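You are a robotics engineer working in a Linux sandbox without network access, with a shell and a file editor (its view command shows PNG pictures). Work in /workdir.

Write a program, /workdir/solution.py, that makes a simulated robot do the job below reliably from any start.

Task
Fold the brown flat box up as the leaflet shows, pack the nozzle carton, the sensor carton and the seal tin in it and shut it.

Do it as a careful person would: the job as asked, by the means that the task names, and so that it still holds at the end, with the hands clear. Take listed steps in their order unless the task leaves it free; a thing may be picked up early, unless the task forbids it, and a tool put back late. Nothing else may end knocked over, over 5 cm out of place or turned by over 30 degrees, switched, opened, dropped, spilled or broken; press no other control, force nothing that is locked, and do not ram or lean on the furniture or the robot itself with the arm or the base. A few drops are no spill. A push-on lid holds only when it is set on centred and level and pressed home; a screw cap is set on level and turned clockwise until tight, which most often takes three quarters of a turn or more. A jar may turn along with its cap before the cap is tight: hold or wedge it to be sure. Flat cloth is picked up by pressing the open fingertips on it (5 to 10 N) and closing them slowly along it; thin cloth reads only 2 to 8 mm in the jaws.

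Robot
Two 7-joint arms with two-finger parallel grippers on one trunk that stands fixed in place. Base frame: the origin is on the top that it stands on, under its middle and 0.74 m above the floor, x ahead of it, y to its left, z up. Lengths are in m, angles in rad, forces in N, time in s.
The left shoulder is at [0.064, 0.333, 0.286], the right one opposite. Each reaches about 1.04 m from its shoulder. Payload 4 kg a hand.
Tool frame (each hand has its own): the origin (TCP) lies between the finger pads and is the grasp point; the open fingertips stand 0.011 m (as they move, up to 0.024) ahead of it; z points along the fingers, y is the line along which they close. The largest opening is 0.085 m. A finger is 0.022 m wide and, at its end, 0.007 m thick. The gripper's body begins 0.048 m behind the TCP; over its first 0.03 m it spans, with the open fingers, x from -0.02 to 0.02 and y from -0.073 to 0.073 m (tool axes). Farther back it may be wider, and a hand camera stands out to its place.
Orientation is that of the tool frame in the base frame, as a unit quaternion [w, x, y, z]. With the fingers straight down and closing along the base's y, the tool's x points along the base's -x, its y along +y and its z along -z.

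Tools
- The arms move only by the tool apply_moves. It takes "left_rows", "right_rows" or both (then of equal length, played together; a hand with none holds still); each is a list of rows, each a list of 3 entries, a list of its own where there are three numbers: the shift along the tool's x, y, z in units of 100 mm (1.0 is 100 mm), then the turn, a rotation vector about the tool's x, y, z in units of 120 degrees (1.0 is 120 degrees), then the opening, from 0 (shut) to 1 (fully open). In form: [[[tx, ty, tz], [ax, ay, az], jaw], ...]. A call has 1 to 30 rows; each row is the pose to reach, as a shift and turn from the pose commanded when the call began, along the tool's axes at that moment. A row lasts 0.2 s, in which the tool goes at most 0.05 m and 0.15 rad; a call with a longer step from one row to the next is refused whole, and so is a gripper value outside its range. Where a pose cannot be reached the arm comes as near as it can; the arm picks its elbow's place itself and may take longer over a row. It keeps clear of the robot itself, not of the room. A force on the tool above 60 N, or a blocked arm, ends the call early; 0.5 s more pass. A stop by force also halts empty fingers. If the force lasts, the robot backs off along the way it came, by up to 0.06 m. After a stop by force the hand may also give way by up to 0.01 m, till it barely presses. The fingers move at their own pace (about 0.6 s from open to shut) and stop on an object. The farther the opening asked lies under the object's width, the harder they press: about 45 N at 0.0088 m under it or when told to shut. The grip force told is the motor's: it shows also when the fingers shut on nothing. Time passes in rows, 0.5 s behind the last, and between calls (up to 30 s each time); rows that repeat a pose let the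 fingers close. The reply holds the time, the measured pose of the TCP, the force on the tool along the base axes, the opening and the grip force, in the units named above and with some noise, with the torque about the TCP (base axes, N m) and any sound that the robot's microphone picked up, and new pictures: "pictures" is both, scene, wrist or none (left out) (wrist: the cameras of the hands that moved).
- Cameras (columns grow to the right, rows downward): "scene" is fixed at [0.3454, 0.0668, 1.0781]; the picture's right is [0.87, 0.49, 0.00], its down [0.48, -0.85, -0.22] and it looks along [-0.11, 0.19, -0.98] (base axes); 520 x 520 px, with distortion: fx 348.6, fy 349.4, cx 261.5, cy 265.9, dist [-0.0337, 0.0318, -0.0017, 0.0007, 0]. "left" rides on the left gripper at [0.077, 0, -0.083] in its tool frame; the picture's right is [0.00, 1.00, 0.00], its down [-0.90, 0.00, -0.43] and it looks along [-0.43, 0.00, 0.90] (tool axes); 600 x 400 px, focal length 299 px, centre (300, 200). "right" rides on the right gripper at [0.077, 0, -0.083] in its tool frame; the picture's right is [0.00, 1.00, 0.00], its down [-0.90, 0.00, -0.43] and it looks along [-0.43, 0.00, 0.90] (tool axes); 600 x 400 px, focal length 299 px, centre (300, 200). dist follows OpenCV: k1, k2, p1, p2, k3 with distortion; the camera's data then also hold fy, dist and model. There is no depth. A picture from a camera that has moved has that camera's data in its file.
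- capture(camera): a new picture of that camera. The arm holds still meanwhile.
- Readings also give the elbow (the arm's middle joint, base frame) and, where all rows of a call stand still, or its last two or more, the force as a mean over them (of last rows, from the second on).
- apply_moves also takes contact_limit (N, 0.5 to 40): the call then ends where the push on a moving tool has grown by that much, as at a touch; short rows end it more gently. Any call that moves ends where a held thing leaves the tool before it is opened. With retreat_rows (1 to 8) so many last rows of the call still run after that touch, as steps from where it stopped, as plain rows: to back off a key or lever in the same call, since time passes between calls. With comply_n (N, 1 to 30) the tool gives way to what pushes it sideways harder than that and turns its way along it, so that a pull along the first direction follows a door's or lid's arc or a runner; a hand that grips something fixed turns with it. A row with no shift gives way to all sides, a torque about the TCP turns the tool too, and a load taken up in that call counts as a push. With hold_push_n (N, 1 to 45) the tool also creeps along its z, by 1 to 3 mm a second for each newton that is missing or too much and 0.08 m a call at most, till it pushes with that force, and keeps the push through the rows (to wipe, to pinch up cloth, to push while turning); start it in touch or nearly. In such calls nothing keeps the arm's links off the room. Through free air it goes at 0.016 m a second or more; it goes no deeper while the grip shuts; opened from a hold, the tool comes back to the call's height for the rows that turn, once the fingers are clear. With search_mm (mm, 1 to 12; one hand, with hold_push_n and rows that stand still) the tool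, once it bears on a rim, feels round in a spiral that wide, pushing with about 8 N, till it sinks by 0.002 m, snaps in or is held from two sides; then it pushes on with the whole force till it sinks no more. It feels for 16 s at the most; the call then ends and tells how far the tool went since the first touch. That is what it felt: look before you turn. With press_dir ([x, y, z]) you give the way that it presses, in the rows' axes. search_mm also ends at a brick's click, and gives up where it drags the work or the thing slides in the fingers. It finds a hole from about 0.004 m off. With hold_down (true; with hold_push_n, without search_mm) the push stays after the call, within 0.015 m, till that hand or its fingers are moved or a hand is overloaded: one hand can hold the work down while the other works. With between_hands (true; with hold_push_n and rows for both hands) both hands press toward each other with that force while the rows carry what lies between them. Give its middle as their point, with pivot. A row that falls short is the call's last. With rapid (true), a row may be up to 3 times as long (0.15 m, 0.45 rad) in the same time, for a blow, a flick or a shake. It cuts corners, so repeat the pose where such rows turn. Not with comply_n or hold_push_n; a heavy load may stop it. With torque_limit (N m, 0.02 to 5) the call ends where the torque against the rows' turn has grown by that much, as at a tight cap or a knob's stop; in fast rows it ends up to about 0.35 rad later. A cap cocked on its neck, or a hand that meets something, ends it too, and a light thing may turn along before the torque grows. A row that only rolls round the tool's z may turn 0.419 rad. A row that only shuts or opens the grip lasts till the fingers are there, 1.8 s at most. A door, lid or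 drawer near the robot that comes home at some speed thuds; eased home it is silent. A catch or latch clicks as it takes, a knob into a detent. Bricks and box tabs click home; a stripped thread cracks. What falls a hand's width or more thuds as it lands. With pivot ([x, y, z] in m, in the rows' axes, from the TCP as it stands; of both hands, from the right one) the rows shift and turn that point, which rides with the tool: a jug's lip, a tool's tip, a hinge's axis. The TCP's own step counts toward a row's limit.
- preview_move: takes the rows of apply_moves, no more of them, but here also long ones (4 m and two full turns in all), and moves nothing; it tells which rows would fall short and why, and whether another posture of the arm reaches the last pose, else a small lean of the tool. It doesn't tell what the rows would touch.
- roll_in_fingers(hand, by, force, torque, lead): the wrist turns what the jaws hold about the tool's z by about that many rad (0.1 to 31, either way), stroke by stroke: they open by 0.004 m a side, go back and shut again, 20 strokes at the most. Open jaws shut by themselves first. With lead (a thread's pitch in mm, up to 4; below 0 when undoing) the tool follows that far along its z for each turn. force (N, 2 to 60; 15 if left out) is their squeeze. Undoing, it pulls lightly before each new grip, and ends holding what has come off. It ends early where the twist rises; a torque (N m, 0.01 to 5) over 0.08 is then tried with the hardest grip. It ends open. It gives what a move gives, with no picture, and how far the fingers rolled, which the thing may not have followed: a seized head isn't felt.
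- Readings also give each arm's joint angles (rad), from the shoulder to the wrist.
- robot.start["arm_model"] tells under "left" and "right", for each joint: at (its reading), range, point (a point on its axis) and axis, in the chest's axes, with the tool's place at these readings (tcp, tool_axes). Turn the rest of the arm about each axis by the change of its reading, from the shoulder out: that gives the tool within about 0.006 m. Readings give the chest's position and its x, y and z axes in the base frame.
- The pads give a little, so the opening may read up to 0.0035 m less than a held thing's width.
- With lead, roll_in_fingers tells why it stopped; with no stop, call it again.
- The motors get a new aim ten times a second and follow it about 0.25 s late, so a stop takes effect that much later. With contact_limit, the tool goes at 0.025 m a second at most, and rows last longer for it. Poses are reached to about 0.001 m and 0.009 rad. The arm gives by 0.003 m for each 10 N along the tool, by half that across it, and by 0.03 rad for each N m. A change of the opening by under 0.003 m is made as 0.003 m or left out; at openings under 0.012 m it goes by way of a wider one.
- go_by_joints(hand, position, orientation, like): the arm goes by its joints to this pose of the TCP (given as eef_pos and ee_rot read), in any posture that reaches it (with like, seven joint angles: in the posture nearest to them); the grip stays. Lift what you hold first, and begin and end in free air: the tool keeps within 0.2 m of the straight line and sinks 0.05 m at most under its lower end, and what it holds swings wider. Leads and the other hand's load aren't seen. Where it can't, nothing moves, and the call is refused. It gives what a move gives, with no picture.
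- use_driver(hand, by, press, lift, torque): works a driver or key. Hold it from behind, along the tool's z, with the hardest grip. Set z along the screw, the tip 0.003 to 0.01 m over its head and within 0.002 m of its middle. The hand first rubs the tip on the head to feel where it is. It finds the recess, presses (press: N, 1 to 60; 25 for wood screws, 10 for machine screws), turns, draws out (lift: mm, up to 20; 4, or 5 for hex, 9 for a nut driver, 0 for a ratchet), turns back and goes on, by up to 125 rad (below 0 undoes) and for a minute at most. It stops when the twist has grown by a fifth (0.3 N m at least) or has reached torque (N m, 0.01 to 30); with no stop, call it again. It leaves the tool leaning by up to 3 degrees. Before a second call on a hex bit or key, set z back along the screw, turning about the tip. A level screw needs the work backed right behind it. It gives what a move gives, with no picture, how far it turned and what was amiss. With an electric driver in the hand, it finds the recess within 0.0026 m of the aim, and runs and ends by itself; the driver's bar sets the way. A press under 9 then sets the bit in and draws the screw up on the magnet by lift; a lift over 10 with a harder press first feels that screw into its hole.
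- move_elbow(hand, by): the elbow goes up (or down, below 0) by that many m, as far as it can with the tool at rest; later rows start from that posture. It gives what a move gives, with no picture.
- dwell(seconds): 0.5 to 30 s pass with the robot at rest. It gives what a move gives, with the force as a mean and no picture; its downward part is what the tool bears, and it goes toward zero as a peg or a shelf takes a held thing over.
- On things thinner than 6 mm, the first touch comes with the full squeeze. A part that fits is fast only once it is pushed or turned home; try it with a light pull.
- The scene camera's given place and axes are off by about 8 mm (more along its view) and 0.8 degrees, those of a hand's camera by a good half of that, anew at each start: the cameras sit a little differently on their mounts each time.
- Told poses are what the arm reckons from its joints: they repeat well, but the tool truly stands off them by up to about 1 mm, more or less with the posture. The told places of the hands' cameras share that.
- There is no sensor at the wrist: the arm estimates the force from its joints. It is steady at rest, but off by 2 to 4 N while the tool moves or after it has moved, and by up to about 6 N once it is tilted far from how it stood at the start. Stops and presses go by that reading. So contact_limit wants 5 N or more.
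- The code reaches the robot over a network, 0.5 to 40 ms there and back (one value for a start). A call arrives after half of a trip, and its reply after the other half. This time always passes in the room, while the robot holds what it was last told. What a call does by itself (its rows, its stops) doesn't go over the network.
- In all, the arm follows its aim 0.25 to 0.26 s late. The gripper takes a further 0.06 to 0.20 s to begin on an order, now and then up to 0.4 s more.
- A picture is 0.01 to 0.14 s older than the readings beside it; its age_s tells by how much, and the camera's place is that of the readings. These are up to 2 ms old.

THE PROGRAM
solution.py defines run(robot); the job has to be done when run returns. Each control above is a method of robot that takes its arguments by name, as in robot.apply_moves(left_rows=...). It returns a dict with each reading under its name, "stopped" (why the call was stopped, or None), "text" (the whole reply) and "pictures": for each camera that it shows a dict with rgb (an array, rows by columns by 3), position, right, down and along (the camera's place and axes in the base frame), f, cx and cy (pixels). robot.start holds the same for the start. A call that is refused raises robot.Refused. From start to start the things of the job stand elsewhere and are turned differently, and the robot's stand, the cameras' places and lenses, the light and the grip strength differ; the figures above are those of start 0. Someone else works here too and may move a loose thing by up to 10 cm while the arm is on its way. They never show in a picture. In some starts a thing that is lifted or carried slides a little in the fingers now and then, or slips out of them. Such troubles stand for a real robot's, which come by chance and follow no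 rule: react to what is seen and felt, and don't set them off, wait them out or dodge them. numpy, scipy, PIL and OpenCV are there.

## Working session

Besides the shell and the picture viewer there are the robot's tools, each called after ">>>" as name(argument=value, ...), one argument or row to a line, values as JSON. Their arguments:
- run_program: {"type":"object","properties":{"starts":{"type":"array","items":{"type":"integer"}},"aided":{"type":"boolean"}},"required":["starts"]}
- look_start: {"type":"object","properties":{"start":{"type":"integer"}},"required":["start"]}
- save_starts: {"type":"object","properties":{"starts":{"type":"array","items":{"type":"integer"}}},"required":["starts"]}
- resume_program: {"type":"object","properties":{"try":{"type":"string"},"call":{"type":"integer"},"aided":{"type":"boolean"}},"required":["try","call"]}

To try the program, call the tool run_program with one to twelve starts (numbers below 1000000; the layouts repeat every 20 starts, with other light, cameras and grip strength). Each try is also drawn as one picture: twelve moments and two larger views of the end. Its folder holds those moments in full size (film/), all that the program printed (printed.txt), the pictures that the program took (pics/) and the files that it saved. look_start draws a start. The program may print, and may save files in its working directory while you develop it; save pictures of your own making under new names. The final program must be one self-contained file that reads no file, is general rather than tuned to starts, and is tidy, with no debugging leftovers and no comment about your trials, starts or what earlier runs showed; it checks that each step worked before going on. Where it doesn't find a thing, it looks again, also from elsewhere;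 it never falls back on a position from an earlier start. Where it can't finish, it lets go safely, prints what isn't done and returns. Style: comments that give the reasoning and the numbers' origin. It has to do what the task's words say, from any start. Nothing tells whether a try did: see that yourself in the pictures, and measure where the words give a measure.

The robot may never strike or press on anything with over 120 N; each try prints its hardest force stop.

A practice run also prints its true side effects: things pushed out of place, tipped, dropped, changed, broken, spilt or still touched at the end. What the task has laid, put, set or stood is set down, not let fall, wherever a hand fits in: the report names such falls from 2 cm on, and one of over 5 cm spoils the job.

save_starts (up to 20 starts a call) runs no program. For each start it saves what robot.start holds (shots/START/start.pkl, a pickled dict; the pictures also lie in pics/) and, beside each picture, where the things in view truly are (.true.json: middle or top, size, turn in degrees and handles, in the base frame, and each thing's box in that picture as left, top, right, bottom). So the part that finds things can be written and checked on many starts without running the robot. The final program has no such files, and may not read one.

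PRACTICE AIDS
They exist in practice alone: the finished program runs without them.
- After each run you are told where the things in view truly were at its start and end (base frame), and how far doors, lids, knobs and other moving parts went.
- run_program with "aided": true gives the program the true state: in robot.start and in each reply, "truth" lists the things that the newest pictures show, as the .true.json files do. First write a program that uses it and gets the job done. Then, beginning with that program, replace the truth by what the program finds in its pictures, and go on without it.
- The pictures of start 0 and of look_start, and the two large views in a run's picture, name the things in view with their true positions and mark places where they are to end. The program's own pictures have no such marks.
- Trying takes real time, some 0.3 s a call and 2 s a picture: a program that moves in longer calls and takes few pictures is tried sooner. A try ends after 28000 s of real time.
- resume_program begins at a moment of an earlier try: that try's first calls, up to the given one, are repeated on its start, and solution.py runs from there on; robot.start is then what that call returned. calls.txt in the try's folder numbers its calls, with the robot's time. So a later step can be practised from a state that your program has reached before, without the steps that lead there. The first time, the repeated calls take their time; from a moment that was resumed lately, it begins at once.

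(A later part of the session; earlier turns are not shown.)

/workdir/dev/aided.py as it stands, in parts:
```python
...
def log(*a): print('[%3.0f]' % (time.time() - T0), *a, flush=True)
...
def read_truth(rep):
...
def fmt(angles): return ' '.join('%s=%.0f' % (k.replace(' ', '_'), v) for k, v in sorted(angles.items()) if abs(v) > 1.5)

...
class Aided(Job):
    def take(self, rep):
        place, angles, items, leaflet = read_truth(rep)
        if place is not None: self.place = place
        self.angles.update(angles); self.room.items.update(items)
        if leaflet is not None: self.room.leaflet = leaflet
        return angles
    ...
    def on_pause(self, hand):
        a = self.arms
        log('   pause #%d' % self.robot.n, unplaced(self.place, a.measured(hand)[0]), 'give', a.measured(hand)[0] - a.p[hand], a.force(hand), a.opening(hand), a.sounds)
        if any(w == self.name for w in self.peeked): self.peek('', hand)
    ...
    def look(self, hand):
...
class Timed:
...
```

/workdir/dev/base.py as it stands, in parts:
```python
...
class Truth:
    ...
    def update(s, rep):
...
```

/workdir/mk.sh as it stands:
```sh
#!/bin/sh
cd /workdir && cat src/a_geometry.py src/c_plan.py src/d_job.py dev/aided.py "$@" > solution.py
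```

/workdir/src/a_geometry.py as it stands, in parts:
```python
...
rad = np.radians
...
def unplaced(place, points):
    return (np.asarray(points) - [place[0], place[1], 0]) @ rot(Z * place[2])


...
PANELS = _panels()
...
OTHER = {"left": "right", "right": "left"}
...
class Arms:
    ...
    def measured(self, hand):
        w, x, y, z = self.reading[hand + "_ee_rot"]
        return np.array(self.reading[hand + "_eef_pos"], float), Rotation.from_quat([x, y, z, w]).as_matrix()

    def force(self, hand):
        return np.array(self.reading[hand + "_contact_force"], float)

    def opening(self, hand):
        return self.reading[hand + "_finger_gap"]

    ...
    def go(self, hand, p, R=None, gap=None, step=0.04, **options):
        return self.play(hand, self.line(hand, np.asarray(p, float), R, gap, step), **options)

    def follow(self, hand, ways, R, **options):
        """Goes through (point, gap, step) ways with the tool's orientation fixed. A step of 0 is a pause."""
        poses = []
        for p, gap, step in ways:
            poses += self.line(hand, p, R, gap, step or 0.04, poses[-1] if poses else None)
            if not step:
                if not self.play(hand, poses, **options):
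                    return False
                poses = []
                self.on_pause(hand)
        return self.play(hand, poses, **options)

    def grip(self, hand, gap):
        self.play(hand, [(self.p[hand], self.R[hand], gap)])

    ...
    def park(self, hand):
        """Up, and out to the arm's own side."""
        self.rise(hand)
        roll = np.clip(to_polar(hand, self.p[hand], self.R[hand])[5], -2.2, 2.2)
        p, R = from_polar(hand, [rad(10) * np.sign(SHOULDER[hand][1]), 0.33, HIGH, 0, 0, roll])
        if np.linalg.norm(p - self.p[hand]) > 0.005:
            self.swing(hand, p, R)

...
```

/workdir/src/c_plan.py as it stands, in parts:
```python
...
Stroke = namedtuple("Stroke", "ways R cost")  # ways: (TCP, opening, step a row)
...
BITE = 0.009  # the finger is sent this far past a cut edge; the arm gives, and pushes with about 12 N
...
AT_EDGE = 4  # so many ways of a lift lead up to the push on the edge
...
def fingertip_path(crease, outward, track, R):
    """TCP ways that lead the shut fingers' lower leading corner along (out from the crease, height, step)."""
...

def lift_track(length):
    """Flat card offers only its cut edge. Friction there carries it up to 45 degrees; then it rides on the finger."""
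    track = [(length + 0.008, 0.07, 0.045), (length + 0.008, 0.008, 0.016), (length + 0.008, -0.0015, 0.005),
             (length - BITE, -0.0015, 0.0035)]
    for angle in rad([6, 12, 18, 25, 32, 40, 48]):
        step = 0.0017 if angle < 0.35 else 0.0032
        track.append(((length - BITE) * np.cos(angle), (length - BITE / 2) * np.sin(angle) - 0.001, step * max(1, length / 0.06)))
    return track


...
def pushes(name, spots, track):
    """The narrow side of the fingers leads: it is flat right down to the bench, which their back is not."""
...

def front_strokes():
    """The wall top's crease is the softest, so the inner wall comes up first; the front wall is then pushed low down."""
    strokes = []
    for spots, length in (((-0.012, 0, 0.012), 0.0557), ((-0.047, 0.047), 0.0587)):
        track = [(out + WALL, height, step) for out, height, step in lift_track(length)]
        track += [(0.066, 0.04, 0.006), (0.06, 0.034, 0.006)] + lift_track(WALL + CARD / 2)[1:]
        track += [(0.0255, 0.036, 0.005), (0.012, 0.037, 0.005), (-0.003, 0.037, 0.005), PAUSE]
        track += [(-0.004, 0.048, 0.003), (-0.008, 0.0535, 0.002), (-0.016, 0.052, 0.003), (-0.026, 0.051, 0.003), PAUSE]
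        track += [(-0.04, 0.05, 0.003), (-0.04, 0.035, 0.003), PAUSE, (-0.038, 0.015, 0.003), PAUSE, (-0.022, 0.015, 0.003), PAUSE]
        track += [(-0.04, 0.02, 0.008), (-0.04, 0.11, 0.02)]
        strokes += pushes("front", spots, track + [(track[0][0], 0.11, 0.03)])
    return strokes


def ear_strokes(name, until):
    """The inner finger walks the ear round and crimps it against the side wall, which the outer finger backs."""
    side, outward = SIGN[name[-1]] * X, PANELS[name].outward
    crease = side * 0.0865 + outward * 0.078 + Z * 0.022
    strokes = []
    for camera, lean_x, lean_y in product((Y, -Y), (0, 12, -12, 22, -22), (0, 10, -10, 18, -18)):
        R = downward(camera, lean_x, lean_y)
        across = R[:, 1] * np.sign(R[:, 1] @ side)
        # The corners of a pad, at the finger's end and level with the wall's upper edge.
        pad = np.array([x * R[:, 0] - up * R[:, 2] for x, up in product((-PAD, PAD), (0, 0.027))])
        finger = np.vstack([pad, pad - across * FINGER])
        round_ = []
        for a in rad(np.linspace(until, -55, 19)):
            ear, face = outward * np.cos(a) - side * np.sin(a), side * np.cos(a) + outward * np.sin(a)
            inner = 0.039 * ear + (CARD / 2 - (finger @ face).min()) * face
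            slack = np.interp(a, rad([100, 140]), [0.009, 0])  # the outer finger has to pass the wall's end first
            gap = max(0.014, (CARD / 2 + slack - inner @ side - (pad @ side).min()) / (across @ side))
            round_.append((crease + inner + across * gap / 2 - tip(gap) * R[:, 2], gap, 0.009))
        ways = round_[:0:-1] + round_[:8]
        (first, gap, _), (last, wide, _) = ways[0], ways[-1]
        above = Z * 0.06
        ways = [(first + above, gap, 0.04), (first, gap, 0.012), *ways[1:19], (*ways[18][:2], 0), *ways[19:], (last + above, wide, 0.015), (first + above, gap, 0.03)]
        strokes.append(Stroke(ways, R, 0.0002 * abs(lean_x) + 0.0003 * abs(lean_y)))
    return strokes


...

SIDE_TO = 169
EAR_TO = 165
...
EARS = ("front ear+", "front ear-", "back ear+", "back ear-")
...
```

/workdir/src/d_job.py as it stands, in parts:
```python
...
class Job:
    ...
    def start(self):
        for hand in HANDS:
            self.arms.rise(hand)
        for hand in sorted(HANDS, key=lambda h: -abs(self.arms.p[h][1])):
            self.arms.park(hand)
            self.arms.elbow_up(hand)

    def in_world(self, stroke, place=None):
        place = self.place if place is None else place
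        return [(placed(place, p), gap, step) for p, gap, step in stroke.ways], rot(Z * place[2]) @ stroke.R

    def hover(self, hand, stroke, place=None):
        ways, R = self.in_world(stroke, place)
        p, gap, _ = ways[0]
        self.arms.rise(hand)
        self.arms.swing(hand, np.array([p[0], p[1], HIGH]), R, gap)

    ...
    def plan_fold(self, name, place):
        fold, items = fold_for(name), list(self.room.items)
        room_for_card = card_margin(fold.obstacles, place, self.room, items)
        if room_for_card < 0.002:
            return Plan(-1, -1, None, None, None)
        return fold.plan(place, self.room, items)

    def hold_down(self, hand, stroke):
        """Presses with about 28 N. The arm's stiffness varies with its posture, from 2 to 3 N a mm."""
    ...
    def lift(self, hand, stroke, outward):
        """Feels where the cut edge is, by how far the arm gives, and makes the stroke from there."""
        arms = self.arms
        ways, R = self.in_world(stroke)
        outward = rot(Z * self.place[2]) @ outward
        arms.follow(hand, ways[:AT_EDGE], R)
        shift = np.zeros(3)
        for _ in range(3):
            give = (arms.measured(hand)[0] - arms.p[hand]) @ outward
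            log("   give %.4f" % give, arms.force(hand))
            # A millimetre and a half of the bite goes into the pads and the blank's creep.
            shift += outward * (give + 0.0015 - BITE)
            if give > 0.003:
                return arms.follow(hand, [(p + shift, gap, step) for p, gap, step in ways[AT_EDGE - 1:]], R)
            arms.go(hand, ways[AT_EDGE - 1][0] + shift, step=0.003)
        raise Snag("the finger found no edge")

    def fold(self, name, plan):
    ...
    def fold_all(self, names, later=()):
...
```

```bash
cd /workdir; cut -c1-200 runs/025_start2/printed.txt
```

```text
[ 17]    look #8 t=16 [ 0.2183 -0.082  -0.0785]  
[ 19] fold side- left score 0.0002 margin 0.0093 lean [ 0.  0. -1.] [-0.29  0.29 -0.91] hold [ 0.022 -0.02   0.014] at [-0.155 -0.06   0.023]
[ 38]    hold force [-1.2  0.1 32.5] -0.6 give 0.0098
[ 63]    give 0.0080 [-13.4   0.3   1.8]
[ 82]    pause #17 [-0.0674 -0.0596  0.0438] give [-0.0043  0.0007  0.01  ] [-8.1  7.  21.4] 0.0 
[106]    !! #21 stopped in row 3 (right hand): the held thing left the tool; the commanded pose is now the measured one
[115]    look #24 t=70 [ 0.22   -0.0819 -0.072 ] back_ear-=-16 front_ear-=-16 side-=77 
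[166] slide [ 0.22  -0.082 -0.072] -> [ 0.255 -0.075  0.   ] left 0.02
[216]    look #33 t=120 [ 0.2539 -0.0755 -0.0007] back_ear-=-16 front_ear-=-16 side-=77 
[216] fold side+ left score 0.0171 margin 0.0200 lean [ 0.  0. -1.] [ 0.21 -0.   -0.98] hold [-0.028  0.011  0.013] at [0.155 0.    0.023]
[231]    hold force [ 0.2 -0.7 37.8] -0.6 give 0.0093
[246]    give 0.0077 [10.2 -1.1 -0.9]
[264]    pause #41 [ 0.0678 -0.0006  0.0459] give [ 0.0051 -0.0006  0.0121] [ 4.6  2.9 18.4] 0.0 
[266]    peek #44  back_ear+=-26 back_ear-=-16 front_ear+=-26 front_ear-=-16 side+=146 side-=77
[287]    !! #48 stopped in row 3 (right hand): the held thing left the tool; the commanded pose is now the measured one
[296]    look #51 t=168 [ 0.2534 -0.0753 -0.0035] back_ear+=-11 back_ear-=-16 front_ear+=-11 front_ear-=-16 side+=77 side-=77 
[296] fold front ear+ right score 0.0200 margin 0.0200 lean [ 0.  0. -1.] [ 0.  0. -1.] hold [-0.072  0.146  0.011] at [ 0.13  -0.097  0.046]
[307]    hold force [-1.1  0.5 20.7] -1.5 give 0.0100
[335]    pause #58 [ 0.08   -0.0413  0.0464] give [-0.0001  0.0002  0.0001] [-1.1 -1.1  0.3] 0.0163 
[354]    !! #62 stopped in row 3 (left hand): the held thing left the tool; the commanded pose is now the measured one
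[359]    look #65 t=207 [ 0.2534 -0.0753 -0.0035] back_ear+=-11 back_ear-=-16 front_ear+=85 front_ear-=-16 side+=77 side-=77 
[359] fold back ear- left score 0.0200 margin 0.0200 lean [ 0.  0. -1.] [ 0.  0. -1.] hold [ 0.024 -0.077  0.011] at [-0.13   0.097  0.046]
[370]    hold force [-3.4 -0.2 31. ] 0.3 give 0.0097
[396]    pause #71 [-0.0807  0.0415  0.046 ] give [-0.0006  0.     -0.0003] [ 1.1 -1.2 -0.8] 0.0161 
[416]    !! #75 stopped in row 4 (right hand): the held thing left the tool; the commanded pose is now the measured one
[420]    look #78 t=246 [ 0.2535 -0.0753 -0.0033] back_ear+=-11 back_ear-=86 front_ear+=85 front_ear-=-16 side+=77 side-=78 
[421] fold back ear+ left score 0.0176 margin 0.0200 lean [ 0.  0. -1.] [-0.15  0.15 -0.98] hold [ 0.051 -0.159  0.013] at [0.13  0.097 0.046]
[429]    hold force [-2.3 -0.2 31. ] -0.8 give 0.0095
[448]    pause #83 [0.0777 0.0411 0.0464] give [-0.0024 -0.0004  0.0001] [ 0.1 -1.3 -0.7] 0.0136 
[461]    !! #87 stopped in row 3 (right hand): the held thing left the tool; the commanded pose is now the measured one
[467]    look #90 t=283 [ 0.2503 -0.0769  0.0158] back_ear+=86 back_ear-=85 front_ear+=85 front_ear-=-16 side+=77 side-=78 
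[467] fold front ear- right score 0.0126 margin 0.0170 lean [ 0.   -0.37 -0.93] [ 0.  0. -1.] hold [0.072 0.146 0.011] at [-0.13  -0.088  0.045]
[477]    hold force [-1.7  2.  22.8] -1.2 give 0.0098
[505]    pause #97 [-0.0785 -0.0328  0.044 ] give [ 0.0004  0.0003 -0.0005] [ 0.9 -2.8  0.2] 0.0179 
[525]    !! #101 stopped in row 3 (left hand): the held thing left the tool; the commanded pose is now the measured one
[531]    look #104 t=321 [ 0.2519 -0.0772  0.0235] back_ear+=86 back_ear-=85 front_ear+=85 front_ear-=85 side+=77 side-=78 
[531] fold front right score 0.0154 margin 0.0200 lean [-0.17  0.   -0.98] [ 0.  0. -1.] hold [0.048 0.157 0.011] at [ 0.051 -0.208  0.023]
[537]    hold force [-1.2  2.3 24.1] -1.4 give 0.0100
[553]    give 0.0062 [  1.9 -16.9   3.8]
[592]    pause #111 [ 0.0489 -0.0895  0.0622] give [-0.0023 -0.0013  0.0003] [ 0.6 -1.8  1. ] 0.0 
[595]    peek #114  back_ear+=86 back_ear-=85 front_ear+=85 front_ear-=85 inner=125 side+=77 top=12
[603]    pause #115 [ 0.049  -0.0658  0.0759] give [-0.0021 -0.0006  0.    ] [-0.6 -0.9 -0.1] 0.0 
[606]    peek #118  back_ear+=86 back_ear-=85 front_ear+=113 front_ear-=85 inner=66 side+=75 top=5
[612]    pause #119 [ 0.0488 -0.0522  0.0597] give [-0.0023 -0.0011 -0.0002] [ 0.5 -0.9  1.5] 0.0 
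[615]    peek #122  back_ear+=86 back_ear-=85 front_ear+=129 front_ear-=85 inner=66 side+=74 top=5
[619]    pause #123 [ 0.0488 -0.0524  0.042 ] give [-0.0024  0.0007  0.0021] [-1.5  1.4  7.1] 0.0 
[622]    peek #126  back_ear+=86 back_ear-=85 front_ear+=134 front_ear-=85 inner=66 side+=75 side-=78 top=5
[626]    pause #127 [ 0.049  -0.0699  0.0397] give [-0.0021 -0.0007 -0.0002] [ 0.4  0.8 -1. ] 0.0 
[629]    peek #130  back_ear+=86 back_ear-=85 front_ear+=116 front_ear-=85 inner=66 side+=72 top=5
[645]    !! #134 stopped in row 3 (left hand): the held thing left the tool; the commanded pose is now the measured one
[651]    look #137 t=371 [ 0.2492 -0.0718  0.0108] back_ear+=86 back_ear-=85 front_ear+=85 front_ear-=85 inner=66 side+=70 side-=78 
```

```bash
cd /workdir && cat >> dev/aided.py <<'E'

def trace(job, hand, ways, R, names=('front', 'top', 'inner'), cams=None, extra=False):
    a = job.arms
    for p, gap, step in ways:
        a.go(hand, p, R, gap, step or 0.04)
        seen = {}
        for c in cams or (hand,):
            seen.update(read_truth(job.robot.capture(camera=c))[1])
        m = a.measured(hand)[0]
        log('  #%d' % job.robot.n, unplaced(job.place, m), 'give', ((m - a.p[hand]) * 1000).round(1), a.force(hand), a.opening(hand), ' '.join('%s=%s' % (n, round(seen[n]) if n in seen else '?') for n in names), a.sounds)
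        a.sounds = ''
def resumed(robot, bench=(-0.3, 0.36, -0.6, 0.6), leaflet=(-0.1, 0, np.pi)):
    robot = Timed(robot)
    job = Aided(robot)
    job.room.leaflet = leaflet; job.room.bench = bench
    for c in ('scene', 'right', 'left'): job.take(robot.capture(camera=c))
    log(job.place, fmt(job.angles))
    return job
E
cat > dev/t12.py <<'E'
def run(robot):
    job = resumed(robot); arms = job.arms
    plan = job.plan_fold('front', job.place); hand = plan.hand
    arms.park(hand); job.hold_down(OTHER[hand], plan.hold); job.hover(hand, plan.stroke)
    R = plan.stroke.R; L = 0.1079
    def ways(track): return job.in_world(Stroke(fingertip_path(PANELS['front'].crease + X * 0.047, -Y, track, R), R, 0))
    w, RW = ways([(L + 0.008, 0.07, 0.045), (L + 0.008, 0.008, 0.016), (L + 0.008, -0.0015, 0.005), (L - 0.004, -0.0015, 0.0035)])
    arms.follow(hand, w, RW)
    give = -(arms.measured(hand)[0] - arms.p[hand])[1]; log('give', give, arms.force(hand))
    E = L - 0.004 + give
    B = 0.003
    track = [(E - B, -0.0015, 0.003)] + [((E - B) * np.cos(a), (E - B) * np.sin(a) - 0.001, 0.003) for a in rad([3, 6, 10, 15, 20, 26, 33, 40])]
    track += [(0.06, 0.06, 0.006), (0.045, 0.045, 0.006), (0.03, 0.035, 0.006), (0.015, 0.036, 0.006), (-0.002, 0.037, 0.006)]
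    trace(job, hand, *ways(track), cams=(hand, 'scene'))
E
./mk.sh dev/t12.py
```

```text
(no output)
```

>>> resume_program(
  try="runs/025_start2",
  call=103,
  aided=true,
)

```text
start 2: the program ran to its end; ended at 355 s after 49 calls; force stops 0; side effects: kit box inner is still touched; kit box back is still touched; kit box lid is still touched; picture: runs/026_start2/film.png
truly, at the start (base frame, m): brown flat box middle [0.218, -0.082, 0.002], turned -4.0 degrees; nozzle carton middle [0.22, -0.401, 0.01], turned 21.0 degrees; brown flat box inside top [0.218, -0.08, 0.003], turned -4.0 degrees; seal tin middle [0.001, -0.168, 0.01], turned 114.0 degrees; brown flat box right front ear middle [0.321, -0.198, 0.002], turned to -0.0 degrees (shut 90.0, open 0.0); brown flat box right back ear middle [0.337, 0.015, 0.002], turned to 0.0 degrees (shut 90.0, open 0.0); brown flat box right lid wing middle [0.335, 0.12, 0.002], turned to 0.0 degrees (shut 90.0, open 0.0); brown flat box right side middle [0.329, -0.091, 0.002], turned to 0.0 degrees (shut 90.0, open 0.0); brown flat box inner wall middle [0.206, -0.243, 0.002], turned to 0.0 degrees (shut 90.0, open 0.0); brown flat box wall top middle [0.208, -0.216, 0.002], turned to -0.0 degrees (shut 90.0, open 0.0); brown flat box front wall middle [0.21, -0.188, 0.002], turned to -0.0 degrees (shut 90.0, open 0.0); brown flat box back wall middle [0.227, 0.024, 0.002], turned to -0.0 degrees (shut 90.0, open 0.0); brown flat box lid middle [0.234, 0.125, 0.002], turned to 0.0 degrees (shut 90.0, open 0.0)
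truly, at the end (base frame, m): brown flat box middle [0.252, -0.077, 0.002], turned 1.0 degrees; nozzle carton middle [0.22, -0.401, 0.01], turned 21.0 degrees; brown flat box inside top [0.252, -0.076, 0.003], turned 1.0 degrees; sensor carton middle [0.19, 0.428, 0.01], turned -68.0 degrees; seal tin middle [0.001, -0.168, 0.01], turned 114.0 degrees; brown flat box right front ear middle [0.317, -0.151, 0.032], turned to 95.4 degrees (shut 90.0, open 0.0); brown flat box inner wall middle [0.254, -0.178, 0.028], turned to 9.8 degrees (shut 90.0, open 0.0); brown flat box back wall middle [0.249, 0.029, 0.002], turned to -0.1 degrees (shut 90.0, open 0.0); brown flat box lid middle [0.247, 0.13, 0.001], turned to 0.1 degrees (shut 90.0, open 0.0); brown flat box front wall middle [0.254, -0.183, 0.008], turned to 15.4 degrees (shut 90.0, open 0.0); brown flat box wall top middle [0.255, -0.203, 0.017], turned to 131.2 degrees (shut 90.0, open 0.0); brown flat box right back ear middle [0.316, 0.004, 0.032], turned to 85.8 degrees (shut 90.0, open 0.0); brown flat box right lid wing middle [0.348, 0.135, 0.002], turned to 0.4 degrees (shut 90.0, open 0.0); brown flat box right side middle [0.344, -0.075, 0.026], turned to 76.6 degrees (shut 90.0, open 0.0); brown flat box left front ear middle [0.19, -0.154, 0.032], turned to 95.5 degrees (shut 90.0, open 0.0); brown flat box left back ear middle [0.185, 0.002, 0.031], turned to 85.4 degrees (shut 90.0, open 0.0)
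truly, parts that move: brown flat box right front ear turns from 90 (shut) to 0 (open) degrees: -0 at the start, -25.7 to 164.3 on the way, 95.4 at the end; brown flat box right back ear turns from 90 (shut) to 0 (open) degrees: 0 at the start, -25.7 to 167.7 on the way, 85.8 at the end; brown flat box right lid wing turns from 90 (shut) to 0 (open) degrees: 0 at the start, 0 to 0.4 on the way, 0.4 at the end; brown flat box right side turns from 90 (shut) to 0 (open) degrees: 0 at the start, 0 to 146.4 on the way, 76.6 at the end; brown flat box inner wall turns from 90 (shut) to 0 (open) degrees: 0 at the start, 0 to 16 on the way, 9.8 at the end; brown flat box wall top turns from 90 (shut) to 0 (open) degrees: -0 at the start, -0.4 to 131.2 on the way, 131.2 at the end; brown flat box front wall turns from 90 (shut) to 0 (open) degrees: -0 at the start, -0.1 to 25.5 on the way, 15.4 at the end; brown flat box back wall turns from 90 (shut) to 0 (open) degrees: -0 at the start, -0.1 to 0.3 on the way, -0.1 at the end
[501] [ 0.2519 -0.0772  0.0235] back_ear+=86 back_ear-=85 front_ear+=85 front_ear-=85 side+=77 side-=78
[516]    hold force [-0.9  2.3 25.2] -1.2 give 0.0098
[529] give 0.0017375622421683667 [ 0.3 -7.1  3.4]
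[534]   #10 [ 0.0511 -0.198   0.0242] give [ 0.  -2.9  0.8] [  0.7 -10.5   3.7] 0.0 front=0 top=0 inner=0 
[539]   #13 [ 0.0512 -0.1979  0.0286] give [ 0.1 -2.9 -0.6] [ 1.1 -9.7 -1.8] 0.0 front=2 top=0 inner=0 
[544]   #16 [ 0.0511 -0.1974  0.0343] give [ 0.  -2.9 -0.3] [ 2.2 -7.8 -1.8] 0.0 front=3 top=2 inner=2 
[549]   #19 [ 0.051  -0.1963  0.0416] give [-0.1 -2.8 -0.1] [ 1.1 -8.5 -1. ] 0.0 front=5 top=5 inner=4 
[554]   #22 [ 0.0509 -0.194   0.051 ] give [-0.2 -2.4  0.6] [-0.2 -8.8 -2.3] 0.0 front=8 top=7 inner=7 
[559]   #25 [ 0.0508 -0.1912  0.059 ] give [-0.3 -2.3  0. ] [-0.1 -7.1 -1.9] 0.0 front=10 top=10 inner=9 
[564]   #28 [ 0.0508 -0.1867  0.0686] give [-0.3 -2.  -0.2] [ 1.9 -7.2 -1.3] 0.0 front=14 top=12 inner=11 
[570]   #31 [ 0.051  -0.1803  0.0797] give [-0.1 -1.8 -0.1] [ 1.3 -6.9 -1.2] 0.0 front=19 top=14 inner=12 
[576]   #34 [ 0.0509 -0.1725  0.09  ] give [-0.2 -1.4  0.2] [ 0.7 -5.7 -0.7] 0.0 front=26 top=14 inner=13 
[581]   #37 [ 0.0509 -0.1534  0.0856] give [-0.3 -0.9  0.7] [ 0.9 -4.4  3.8] 0.0 front=6 top=58 inner=16 
[587]   #40 [ 0.0511 -0.1389  0.07  ] give [-0.  -1.4  0.1] [-1.  -4.2  2.9] 0.0 front=15 top=71 inner=11 
[592]   #43 [ 0.051  -0.1233  0.0601] give [-0.2 -0.8  0.2] [ 0.9 -4.6  2.4] 0.0 front=9 top=107 inner=11 
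[597]   #46 [ 0.0508 -0.1086  0.0615] give [-0.3 -1.1  0.6] [-0.6 -5.3  1.8] 0.0 front=16 top=122 inner=11 
[603]   #49 [ 0.0511 -0.0911  0.0625] give [-0.  -0.6  0.6] [ 0.3 -3.8  1. ] 0.0 front=15 top=131 inner=10
```

```bash
cd /workdir && python3 - <<'E'
s=open('dev/t12.py').read()
a=s.index("    track = [(E - B")
s=s[:a]+'''    track = [(E - B, -0.0015, 0.003)] + [((E - B) * np.cos(a), (E - B) * np.sin(a) - 0.001, 0.003) for a in rad([3, 6, 10, 15, 20, 26, 33, 40])]
    arms.follow(hand, *ways(track))
    track = [((E - B) * np.cos(a), (E - B) * np.sin(a) - 0.001, 0.004) for a in rad([47, 54, 62, 70])]
    track += [(0.015, 0.092, 0.005), (-0.008, 0.086, 0.005), (-0.018, 0.083, 0.004), (-0.0265, 0.077, 0.004), (-0.034, 0.066, 0.004), (-0.039, 0.054, 0.004), (-0.040, 0.045, 0.003), (-0.04, 0.035, 0.003), (-0.038, 0.015, 0.003), (-0.03, 0.015, 0.003), (-0.022, 0.015, 0.003), (-0.04, 0.02, 0.008), (-0.04, 0.11, 0.02)]
    trace(job, hand, *ways(track), cams=(hand, 'scene'), names=('front', 'top', 'inner', 'front ear+', 'front ear-', 'side+', 'side-'))
'''
open('dev/t12.py','w').write(s)
E
./mk.sh dev/t12.py
```

```text
(no output)
```

>>> resume_program(
  try="runs/025_start2",
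  call=103,
  aided=true,
)

```text
start 2: the program crashed; ended at 363 s after 46 calls; force stops 1, the hardest at 64 N; side effects: kit box inner is still touched; kit box back is still touched; kit box lid is still touched; picture: runs/027_start2/film.png
truly, at the start (base frame, m): brown flat box middle [0.218, -0.082, 0.002], turned -4.0 degrees; nozzle carton middle [0.22, -0.401, 0.01], turned 21.0 degrees; brown flat box inside top [0.218, -0.08, 0.003], turned -4.0 degrees; seal tin middle [0.001, -0.168, 0.01], turned 114.0 degrees; brown flat box right front ear middle [0.321, -0.198, 0.002], turned to -0.0 degrees (shut 90.0, open 0.0); brown flat box right back ear middle [0.337, 0.015, 0.002], turned to 0.0 degrees (shut 90.0, open 0.0); brown flat box right lid wing middle [0.335, 0.12, 0.002], turned to 0.0 degrees (shut 90.0, open 0.0); brown flat box right side middle [0.329, -0.091, 0.002], turned to 0.0 degrees (shut 90.0, open 0.0); brown flat box inner wall middle [0.206, -0.243, 0.002], turned to 0.0 degrees (shut 90.0, open 0.0); brown flat box wall top middle [0.208, -0.216, 0.002], turned to -0.0 degrees (shut 90.0, open 0.0); brown flat box front wall middle [0.21, -0.188, 0.002], turned to -0.0 degrees (shut 90.0, open 0.0); brown flat box back wall middle [0.227, 0.024, 0.002], turned to -0.0 degrees (shut 90.0, open 0.0); brown flat box lid middle [0.234, 0.125, 0.002], turned to 0.0 degrees (shut 90.0, open 0.0)
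truly, at the end (base frame, m): brown flat box middle [0.252, -0.077, 0.002], turned 1.0 degrees; nozzle carton middle [0.22, -0.401, 0.01], turned 21.0 degrees; brown flat box inside top [0.252, -0.075, 0.003], turned 1.0 degrees; sensor carton middle [0.19, 0.428, 0.01], turned -68.0 degrees; seal tin middle [0.001, -0.168, 0.01], turned 114.0 degrees; brown flat box right front ear middle [0.316, -0.144, 0.029], turned to 107.4 degrees (shut 90.0, open 0.0); brown flat box inner wall middle [0.254, -0.127, 0.054], turned to 31.9 degrees (shut 90.0, open 0.0); brown flat box wall top middle [0.254, -0.154, 0.052], turned to 55.7 degrees (shut 90.0, open 0.0); brown flat box back wall middle [0.25, 0.03, 0.002], turned to -0.0 degrees (shut 90.0, open 0.0); brown flat box lid middle [0.247, 0.131, 0.002], turned to 0.0 degrees (shut 90.0, open 0.0); brown flat box right back ear middle [0.312, 0.005, 0.029], turned to 85.7 degrees (shut 90.0, open 0.0); brown flat box front wall middle [0.254, -0.157, 0.026], turned to 91.9 degrees (shut 90.0, open 0.0); brown flat box right lid wing middle [0.348, 0.136, 0.002], turned to 0.5 degrees (shut 90.0, open 0.0); brown flat box right side middle [0.342, -0.074, 0.026], turned to 83.2 degrees (shut 90.0, open 0.0); brown flat box left front ear middle [0.193, -0.148, 0.029], turned to 107.3 degrees (shut 90.0, open 0.0); brown flat box left back ear middle [0.188, 0.002, 0.029], turned to 85.4 degrees (shut 90.0, open 0.0)
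truly, parts that move: brown flat box right front ear turns from 90 (shut) to 0 (open) degrees: -0 at the start, -0 to 115 on the way, 107.4 at the end; brown flat box right back ear turns from 90 (shut) to 0 (open) degrees: 0 at the start, 0 to 85.8 on the way, 85.7 at the end; brown flat box right lid wing turns from 90 (shut) to 0 (open) degrees: 0 at the start, 0 to 0.5 on the way, 0.5 at the end; brown flat box right side turns from 90 (shut) to 0 (open) degrees: 0 at the start, 0 to 83.2 on the way, 83.2 at the end; brown flat box inner wall turns from 90 (shut) to 0 (open) degrees: 0 at the start, 0 to 36.3 on the way, 31.9 at the end; brown flat box wall top turns from 90 (shut) to 0 (open) degrees: -0 at the start, -0.1 to 55.7 on the way, 55.7 at the end; brown flat box front wall turns from 90 (shut) to 0 (open) degrees: -0 at the start, -0 to 94 on the way, 91.9 at the end; brown flat box back wall turns from 90 (shut) to 0 (open) degrees: -0 at the start, -0.1 to -0 on the way, -0 at the end
p=26 inner=10 front ear+=85 front ear-=85 side+=77 side-=? 
[ 83]   #27 [ 0.0511 -0.0841  0.1114] give [-0.1  0.4  0.5] [ 0.  -2.8  1.1] 0.0 front=83 top=24 inner=8 front ear+=88 front ear-=88 side+=76 side-=? 
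[ 88]   #30 [ 0.051  -0.0742  0.1085] give [-0.2  0.3  0.6] [ 1.3 -3.1  1.1] 0.0 front=91 top=22 inner=7 front ear+=94 front ear-=94 side+=76 side-=? 
[ 93]   #33 [ 0.0514 -0.0665  0.1029] give [ 0.2 -0.5  1. ] [-0.7 -3.7  4.2] 0.0 front=94 top=29 inner=10 front ear+=105 front ear-=107 side+=76 side-=? 
[ 98]   #36 [ 0.0516 -0.0583  0.093 ] give [0.4 0.2 2.1] [-0.7 -2.6  5.7] 0.0 front=94 top=46 inner=13 front ear+=108 front ear-=108 side+=77 side-=? 
[103]   #39 [ 0.0516 -0.0546  0.0837] give [ 0.4 -1.1  4.8] [-1.  -7.1 12.4] 0.0 front=94 top=53 inner=23 front ear+=114 front ear-=114 side+=80 side-=? 
[109]   #42 [ 0.0517 -0.0547  0.0798] give [ 0.6 -2.2  9.9] [-1.9 -9.6 27.5] 0.0 front=93 top=49 inner=36 front ear+=114 front ear-=114 side+=82 side-=? 
[114]   #45 [ 0.0519 -0.0545  0.0785] give [ 0.8 -2.  18.6] [ -5.1 -10.4  50.3] 0.0 front=93 top=54 inner=34 front ear+=115 front ear-=115 side+=83 side-=? 
[116]    !! #46 stopped in row 3 (right hand): the force on the tool passed its limit at 64 N (the readings are from after the stop); the commanded pose is now the measured one
Traceback (most recent call last):
  File "solution.py", line 979, in run
    trace(job, hand, *ways(track), cams=(hand, 'scene'), names=('front', 'top', 'inner', 'front ear+', 'front ear-', 'side+', 'side-'))
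    ~~~~~^^^^^^^^^^^^^^^^^^^^^^^^^^^^^^^^^^^^^^^^^^^^^^^^^^^^^^^^^^^^^^^^^^^^^^^^^^^^^^^^^^^^^^^^^^^^^^^^^^^^^^^^^^^^^^^^^^^^^^^^^^^^^^
  File "solution.py", line 950, in trace
    a.go(hand, p, R, gap, step or 0.04)
    ~~~~^^^^^^^^^^^^^^^^^^^^^^^^^^^^^^^
  File "solution.py", line 267, in go
    return self.play(hand, self.line(hand, np.asarray(p, float), R, gap, step), **options)
           ~~~~~~~~~^^^^^^^^^^^^^^^^^^^^^^^^^^^^^^^^^^^^^^^^^^^^^^^^^^^^^^^^^^^^^^^^^^^^^^
  File "solution.py", line 255, in play
    raise Snag(stopped or f"the {hand} hand did not reach its pose")
<run_path>.Snag: stopped in row 3 (right hand): the force on the tool passed its limit at 64 N (the readings are from after the stop); the commanded pose is now the measured one
```

```bash
cd /workdir; cut -c1-200 runs/027_start2/printed.txt | head -10; ls runs/027_start2/pics | tail -6
```

```text
[  4] [ 0.2519 -0.0772  0.0235] back_ear+=86 back_ear-=85 front_ear+=85 front_ear-=85 side+=77 side-=78
[ 18]    hold force [-3.   1.5 23. ] -0.6 give 0.0099
[ 34] give 0.0017375622421683667 [ 0.4 -7.9  2.9]
[ 56]   #12 [ 0.0511 -0.1641  0.0992] give [-0.  -1.6  0.3] [ 0.8 -5.5  0. ] 0.0 front=33 top=14 inner=13 front ear+=85 front ear-=85 side+=? side-=? 
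[ 62]   #15 [ 0.0508 -0.1543  0.1075] give [-0.3 -1.5  0.6] [ 0.2 -6.6  2.8] 0.0 front=40 top=14 inner=13 front ear+=85 front ear-=85 side+=? side-=? 
[ 66]   #18 [ 0.0509 -0.1417  0.1155] give [-0.2 -1.   1. ] [ 0.7 -5.2  2.7] 0.0 front=48 top=14 inner=13 front ear+=85 front ear-=85 side+=? side-=? 
[ 72]   #21 [ 0.0509 -0.1287  0.1218] give [-0.2 -1.1  1.5] [-0.7 -5.2  3.6] 0.0 front=57 top=14 inner=12 front ear+=85 front ear-=85 side+=? side-=? 
[ 77]   #24 [ 0.0512 -0.1081  0.1169] give [ 0.1 -0.6  0. ] [ 0.1 -3.7  1.7] 0.0 front=64 top=26 inner=10 front ear+=85 front ear-=85 side+=77 side-=? 
[ 83]   #27 [ 0.0511 -0.0841  0.1114] give [-0.1  0.4  0.5] [ 0.  -2.8  1.1] 0.0 front=83 top=24 inner=8 front ear+=88 front ear-=88 side+=76 side-=? 
[ 88]   #30 [ 0.051  -0.0742  0.1085] give [-0.2  0.3  0.6] [ 1.3 -3.1  1.1] 0.0 front=91 top=22 inner=7 front ear+=94 front ear-=94 side+=76 side-=? 
177_scene.json
177_scene.png
179_right.json
179_right.png
180_scene.json
180_scene.png
```

View /workdir/runs/027_start2/film.png

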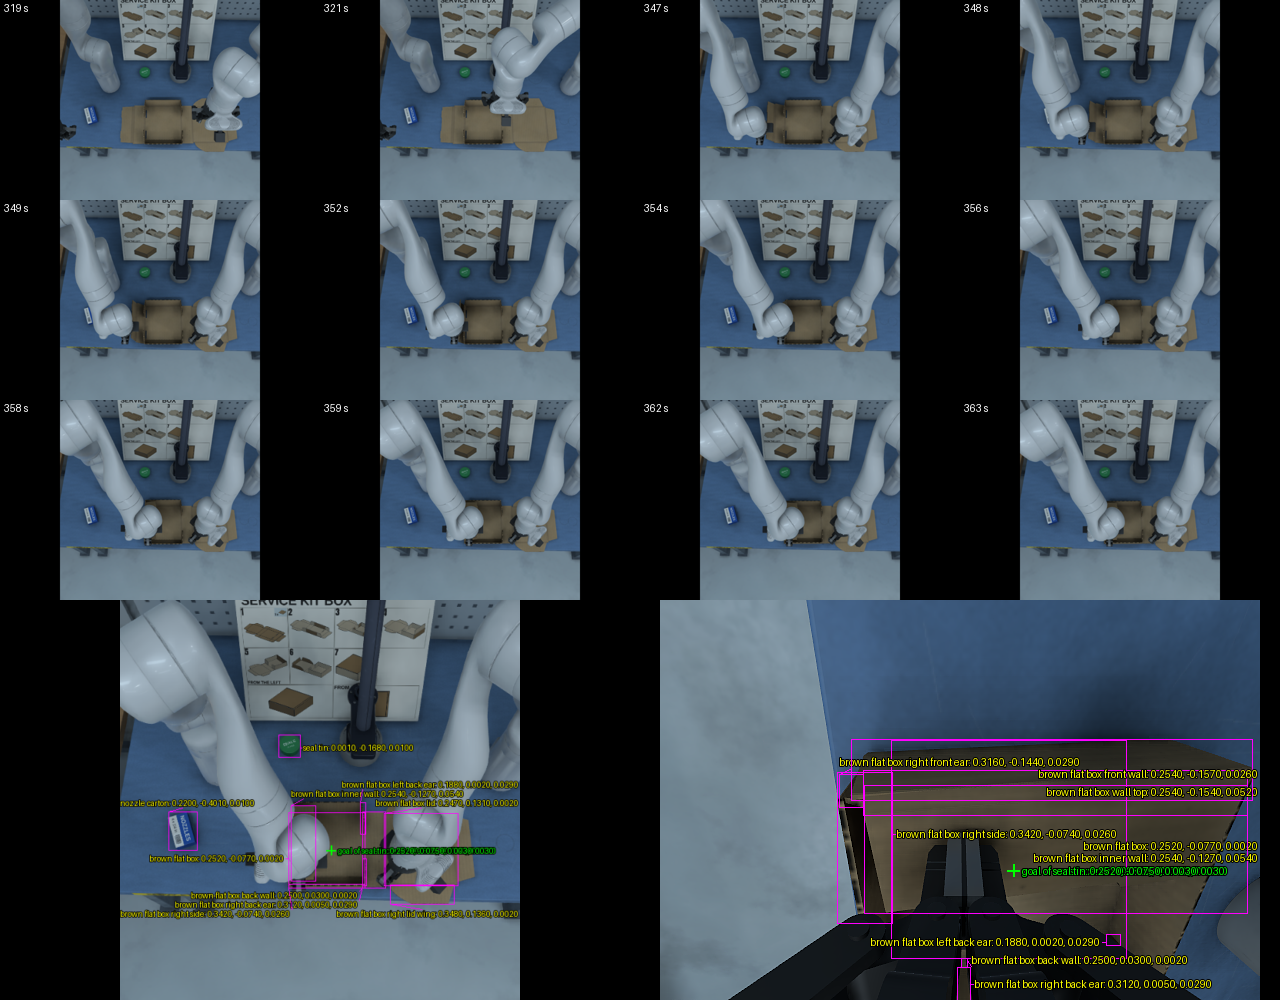

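```bash
cd /workdir && python3 - <<'E'
s=open('src/c_plan.py').read()
a=s.index("def front_strokes():"); b=s.index("def ear_strokes")
s=s[:a]+'''def front_strokes():
    """One sweep takes the front wall up by the inner wall's far edge, lays that over the ears and presses it home.

    All creases yield at about the same torque. While the finger keeps to the full arc, the front
    wall's has the longest lever and folds first; once that wall stands, the upper two follow."""
    strokes = []
    for spots, length in (((-0.012, 0, 0.012), 0.1049), ((-0.047, 0.047), 0.1079)):
        radius = length - 0.003
        track = lift_track(length, 0.004)[:AT_EDGE]
        track += [(radius * np.cos(a), radius * np.sin(a) - 0.001, 0.003 + a / 500)
                  for a in rad([3, 6, 10, 15, 20, 26, 33, 40, 47, 54, 62, 70])]
        track += [(0.015, 0.092, 0.005), (-0.008, 0.086, 0.005), (-0.018, 0.083, 0.004), (-0.0265, 0.077, 0.004),
                  (-0.034, 0.066, 0.004), (-0.039, 0.054, 0.004), (-0.040, 0.045, 0.003), (-0.04, 0.035, 0.003),
                  (-0.038, 0.015, 0.003), (-0.03, 0.015, 0.003), (-0.022, 0.015, 0.003), (-0.04, 0.02, 0.008), (-0.04, 0.11, 0.02)]
        strokes += pushes("front", spots, track + [(track[0][0], 0.11, 0.03)])
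    return strokes


'''+s[b:]
s=s.replace("def lift_track(length):","def lift_track(length, bite=BITE):").replace("(length - BITE, -0.0015, 0.0035)]","(length - bite, -0.0015, 0.0035)]")
s=s.replace("SIDE_TO = 169","SIDE_TO = 162")
open('src/c_plan.py','w').write(s)
s=open('src/a_geometry.py').read()
s=s.replace('''                poses = []
                self.on_pause(hand)
''','''                poses = []
                self.insist(hand)
''')
s=s.replace('''    def grip(self, hand, gap):''','''    def insist(self, hand):
        """Makes up for the arm's give under load, about 1 mm for 2 N, so that the hand truly is where it was sent."""
        aim = self.p[hand]
        for _ in range(3):
            short = aim - self.measured(hand)[0]
            self.on_pause(hand)
            if np.linalg.norm(short) < 0.002 or np.linalg.norm(self.force(hand)) > 35:
                break
            self.go(hand, self.p[hand] + short, step=0.003)

    def grip(self, hand, gap):''')
open('src/a_geometry.py','w').write(s)
s=open('src/d_job.py').read()
s=s.replace('''        shift = np.zeros(3)
        for _ in range(3):''','''        shift = np.zeros(3)
        bite = (ways[AT_EDGE - 2][0] - ways[AT_EDGE - 1][0]) @ outward - 0.008
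        for _ in range(3):''').replace('''            # A millimetre and a half of the bite goes into the pads and the blank's creep.
            shift += outward * (give + 0.0015 - BITE)
            if give > 0.003:
''','''            # A sixth of the bite goes into the pads and the blank's creep.
            shift += outward * (give * (1.2 if bite > 0.005 else 1) - bite)
            if give > 0.0015:
                if self.name == "front":
                    arms.follow(hand, [(p + shift, gap, step) for p, gap, step in ways[AT_EDGE - 1:AT_EDGE + 12]], R)
                    return trace(self, hand, [(p + shift, gap, step) for p, gap, step in ways[AT_EDGE + 12:]], R, cams=(hand,), names=('front', 'top', 'inner', 'front ear+', 'front ear-', 'side+', 'side-'))
''')
open('src/d_job.py','w').write(s)
E
cat > dev/t9.py <<'E'
def run(robot):
    robot = Timed(robot)
    job = Aided(robot); job.peeked = ('side-',)
    job.room.leaflet = (-0.1, 0, np.pi); job.room.bench = (-0.3, 0.36, -0.6, 0.6)
    job.take(robot.start)
    job.start()
    job.look('left')
    job.fold('side-', job.plan_fold('side-', job.place))
    if job.angles['side-'] < 83: return
    job.fold_all(['side+'], EARS + ('front',))
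    job.fold_all(EARS, ('front',))
    job.fold_all(['front'], [])
E
./mk.sh dev/t9.py
```

```text
(no output)
```

>>> run_program(
  starts=[2],
  aided=true,
)

```text
start 2: the program ran to its end; ended at 371 s after 153 calls; force stops 0; side effects: none; picture: runs/028_start2/film.png
truly, at the start (base frame, m): brown flat box middle [0.218, -0.082, 0.002], turned -4.0 degrees; nozzle carton middle [0.22, -0.401, 0.01], turned 21.0 degrees; brown flat box inside top [0.218, -0.08, 0.003], turned -4.0 degrees; seal tin middle [0.001, -0.168, 0.01], turned 114.0 degrees; brown flat box right front ear middle [0.321, -0.198, 0.002], turned to -0.0 degrees (shut 90.0, open 0.0); brown flat box right back ear middle [0.337, 0.015, 0.002], turned to 0.0 degrees (shut 90.0, open 0.0); brown flat box right lid wing middle [0.335, 0.12, 0.002], turned to 0.0 degrees (shut 90.0, open 0.0); brown flat box right side middle [0.329, -0.091, 0.002], turned to 0.0 degrees (shut 90.0, open 0.0); brown flat box inner wall middle [0.206, -0.243, 0.002], turned to 0.0 degrees (shut 90.0, open 0.0); brown flat box wall top middle [0.208, -0.216, 0.002], turned to -0.0 degrees (shut 90.0, open 0.0); brown flat box front wall middle [0.21, -0.188, 0.002], turned to -0.0 degrees (shut 90.0, open 0.0); brown flat box back wall middle [0.227, 0.024, 0.002], turned to -0.0 degrees (shut 90.0, open 0.0); brown flat box lid middle [0.234, 0.125, 0.002], turned to 0.0 degrees (shut 90.0, open 0.0)
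truly, at the end (base frame, m): brown flat box middle [0.253, -0.076, 0.002], turned 0.0 degrees; nozzle carton middle [0.22, -0.401, 0.01], turned 21.0 degrees; brown flat box inside top [0.253, -0.075, 0.003], turned 0.0 degrees; sensor carton middle [0.19, 0.428, 0.01], turned -68.0 degrees; seal tin middle [0.001, -0.168, 0.01], turned 114.0 degrees; brown flat box right back ear middle [0.315, 0.003, 0.029], turned to 87.7 degrees (shut 90.0, open 0.0); brown flat box left back ear middle [0.191, 0.003, 0.029], turned to 86.4 degrees (shut 90.0, open 0.0); brown flat box right side middle [0.342, -0.076, 0.026], turned to 83.5 degrees (shut 90.0, open 0.0); brown flat box left side middle [0.164, -0.077, 0.026], turned to 83.0 degrees (shut 90.0, open 0.0); brown flat box back wall middle [0.253, 0.03, 0.002], turned to -0.1 degrees (shut 90.0, open 0.0); brown flat box right front ear middle [0.314, -0.157, 0.029], turned to 85.2 degrees (shut 90.0, open 0.0); brown flat box left front ear middle [0.193, -0.158, 0.029], turned to 84.5 degrees (shut 90.0, open 0.0); brown flat box lid middle [0.252, 0.131, 0.002], turned to 0.1 degrees (shut 90.0, open 0.0); brown flat box front wall middle [0.254, -0.182, 0.006], turned to 9.4 degrees (shut 90.0, open 0.0); brown flat box right lid wing middle [0.353, 0.134, 0.002], turned to 0.5 degrees (shut 90.0, open 0.0); brown flat box inner wall middle [0.254, -0.237, 0.013], turned to -1.0 degrees (shut 90.0, open 0.0)
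truly, parts that move: brown flat box right front ear turns from 90 (shut) to 0 (open) degrees: -0 at the start, -77.5 to 164.5 on the way, 85.2 at the end; brown flat box right back ear turns from 90 (shut) to 0 (open) degrees: 0 at the start, -77.5 to 165.1 on the way, 87.7 at the end; brown flat box right lid wing turns from 90 (shut) to 0 (open) degrees: 0 at the start, 0 to 0.5 on the way, 0.5 at the end; brown flat box right side turns from 90 (shut) to 0 (open) degrees: 0 at the start, 0 to 160.9 on the way, 83.5 at the end; brown flat box inner wall turns from 90 (shut) to 0 (open) degrees: 0 at the start, -1 to 0.3 on the way, -1 at the end; brown flat box wall top turns from 90 (shut) to 0 (open) degrees: -0 at the start, -1.3 to 0.2 on the way, -1.3 at the end; brown flat box front wall turns from 90 (shut) to 0 (open) degrees: -0 at the start, -0.1 to 9.4 on the way, 9.4 at the end; brown flat box back wall turns from 90 (shut) to 0 (open) degrees: -0 at the start, -0.1 to 0.2 on the way, -0.1 at the end
t [ 0.051 -0.208  0.023]
[480]    hold force [-2.2  3.6 23.4] -2.1 give 0.0097
[494]    give 0.0018 [-0.9 -5.7  3.6]
[512]   #121 [ 0.0505 -0.1053  0.1175] give [-0.7  0.   0.6] [-0.2 -1.4 -1. ] 0.0 front=9 top=-1 inner=-1 front ear+=85 front ear-=84 side+=84 side-=? 
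[516]   #123 [ 0.05   -0.0825  0.111 ] give [-1.2 -0.2  0.1] [ 0.1 -1.4 -0.7] 0.0 front=9 top=-1 inner=-1 front ear+=85 front ear-=84 side+=84 side-=? 
[519]   #125 [ 0.0509 -0.0728  0.1084] give [-0.2 -0.5  0.5] [-0.3 -2.5 -0.2] 0.0 front=9 top=-1 inner=-1 front ear+=85 front ear-=84 side+=84 side-=? 
[523]   #127 [ 0.0507 -0.0638  0.1019] give [-0.5  0.   0. ] [ 0.1 -1.3  0.4] 0.0 front=9 top=-1 inner=-1 front ear+=85 front ear-=84 side+=84 side-=? 
[527]   #129 [ 0.0507 -0.0565  0.0919] give [-0.4 -0.2  1. ] [-1.2 -1.4  0.7] 0.0 front=9 top=-1 inner=-1 front ear+=85 front ear-=84 side+=84 side-=? 
[529]   #131 [ 0.0507 -0.0518  0.0792] give [-0.5 -0.5  0.3] [-0.6 -1.4  0.9] 0.0 front=9 top=-1 inner=-1 front ear+=85 front ear-=84 side+=84 side-=? 
[532]   #133 [ 0.0507 -0.0508  0.0703] give [-0.5 -0.5  0.4] [ 0.6 -0.8  0.5] 0.0 front=9 top=-1 inner=-1 front ear+=85 front ear-=84 side+=84 side-=83 
[535]   #135 [ 0.0507 -0.0508  0.0601] give [-0.5 -0.5  0.2] [-0.4 -0.9  1.4] 0.0 front=9 top=-1 inner=-1 front ear+=85 front ear-=84 side+=84 side-=83 
[539]   #137 [ 0.0506 -0.0525  0.0401] give [-0.6 -0.2  0.2] [-0.5 -0.8  0.9] 0.0 front=9 top=-1 inner=-1 front ear+=85 front ear-=84 side+=84 side-=83 
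[542]   #139 [ 0.0508 -0.0608  0.0405] give [-0.4 -0.5  0.6] [ 0.8  1.4 -0.8] 0.0 front=9 top=-1 inner=-1 front ear+=85 front ear-=84 side+=84 side-=83 
[545]   #141 [ 0.0512 -0.0684  0.0403] give [-0.  -0.1  0.4] [-0.2  2.  -0.3] 0.0 front=9 top=-1 inner=-1 front ear+=85 front ear-=84 side+=84 side-=? 
[548]   #143 [ 0.0508 -0.0509  0.0455] give [-0.4 -0.6  0.6] [ 0.3 -2.2 -0.7] 0.0 front=9 top=-1 inner=-1 front ear+=85 front ear-=84 side+=84 side-=83 
[552]   #145 [ 0.0503 -0.0505  0.1358] give [-0.9 -0.2  0.9] [-0.3  0.  -2.5] 0.0 front=9 top=-1 inner=? front ear+=85 front ear-=84 side+=84 side-=? 
[556]   #147 [ 0.0501 -0.2068  0.135 ] give [-1.1 -0.6  0.1] [-0.1  0.9 -0.8] 0.0 front=? top=-1 inner=-1 front ear+=85 front ear-=? side+=84 side-=? 
[565]    !! #150 stopped in row 4 (left hand): the held thing left the tool; the commanded pose is now the measured one
[571]    look #153 t=371 [ 0.2534 -0.0765  0.0059] back_ear+=88 back_ear-=86 front=9 front_ear+=85 front_ear-=84 side+=84 side-=83
```

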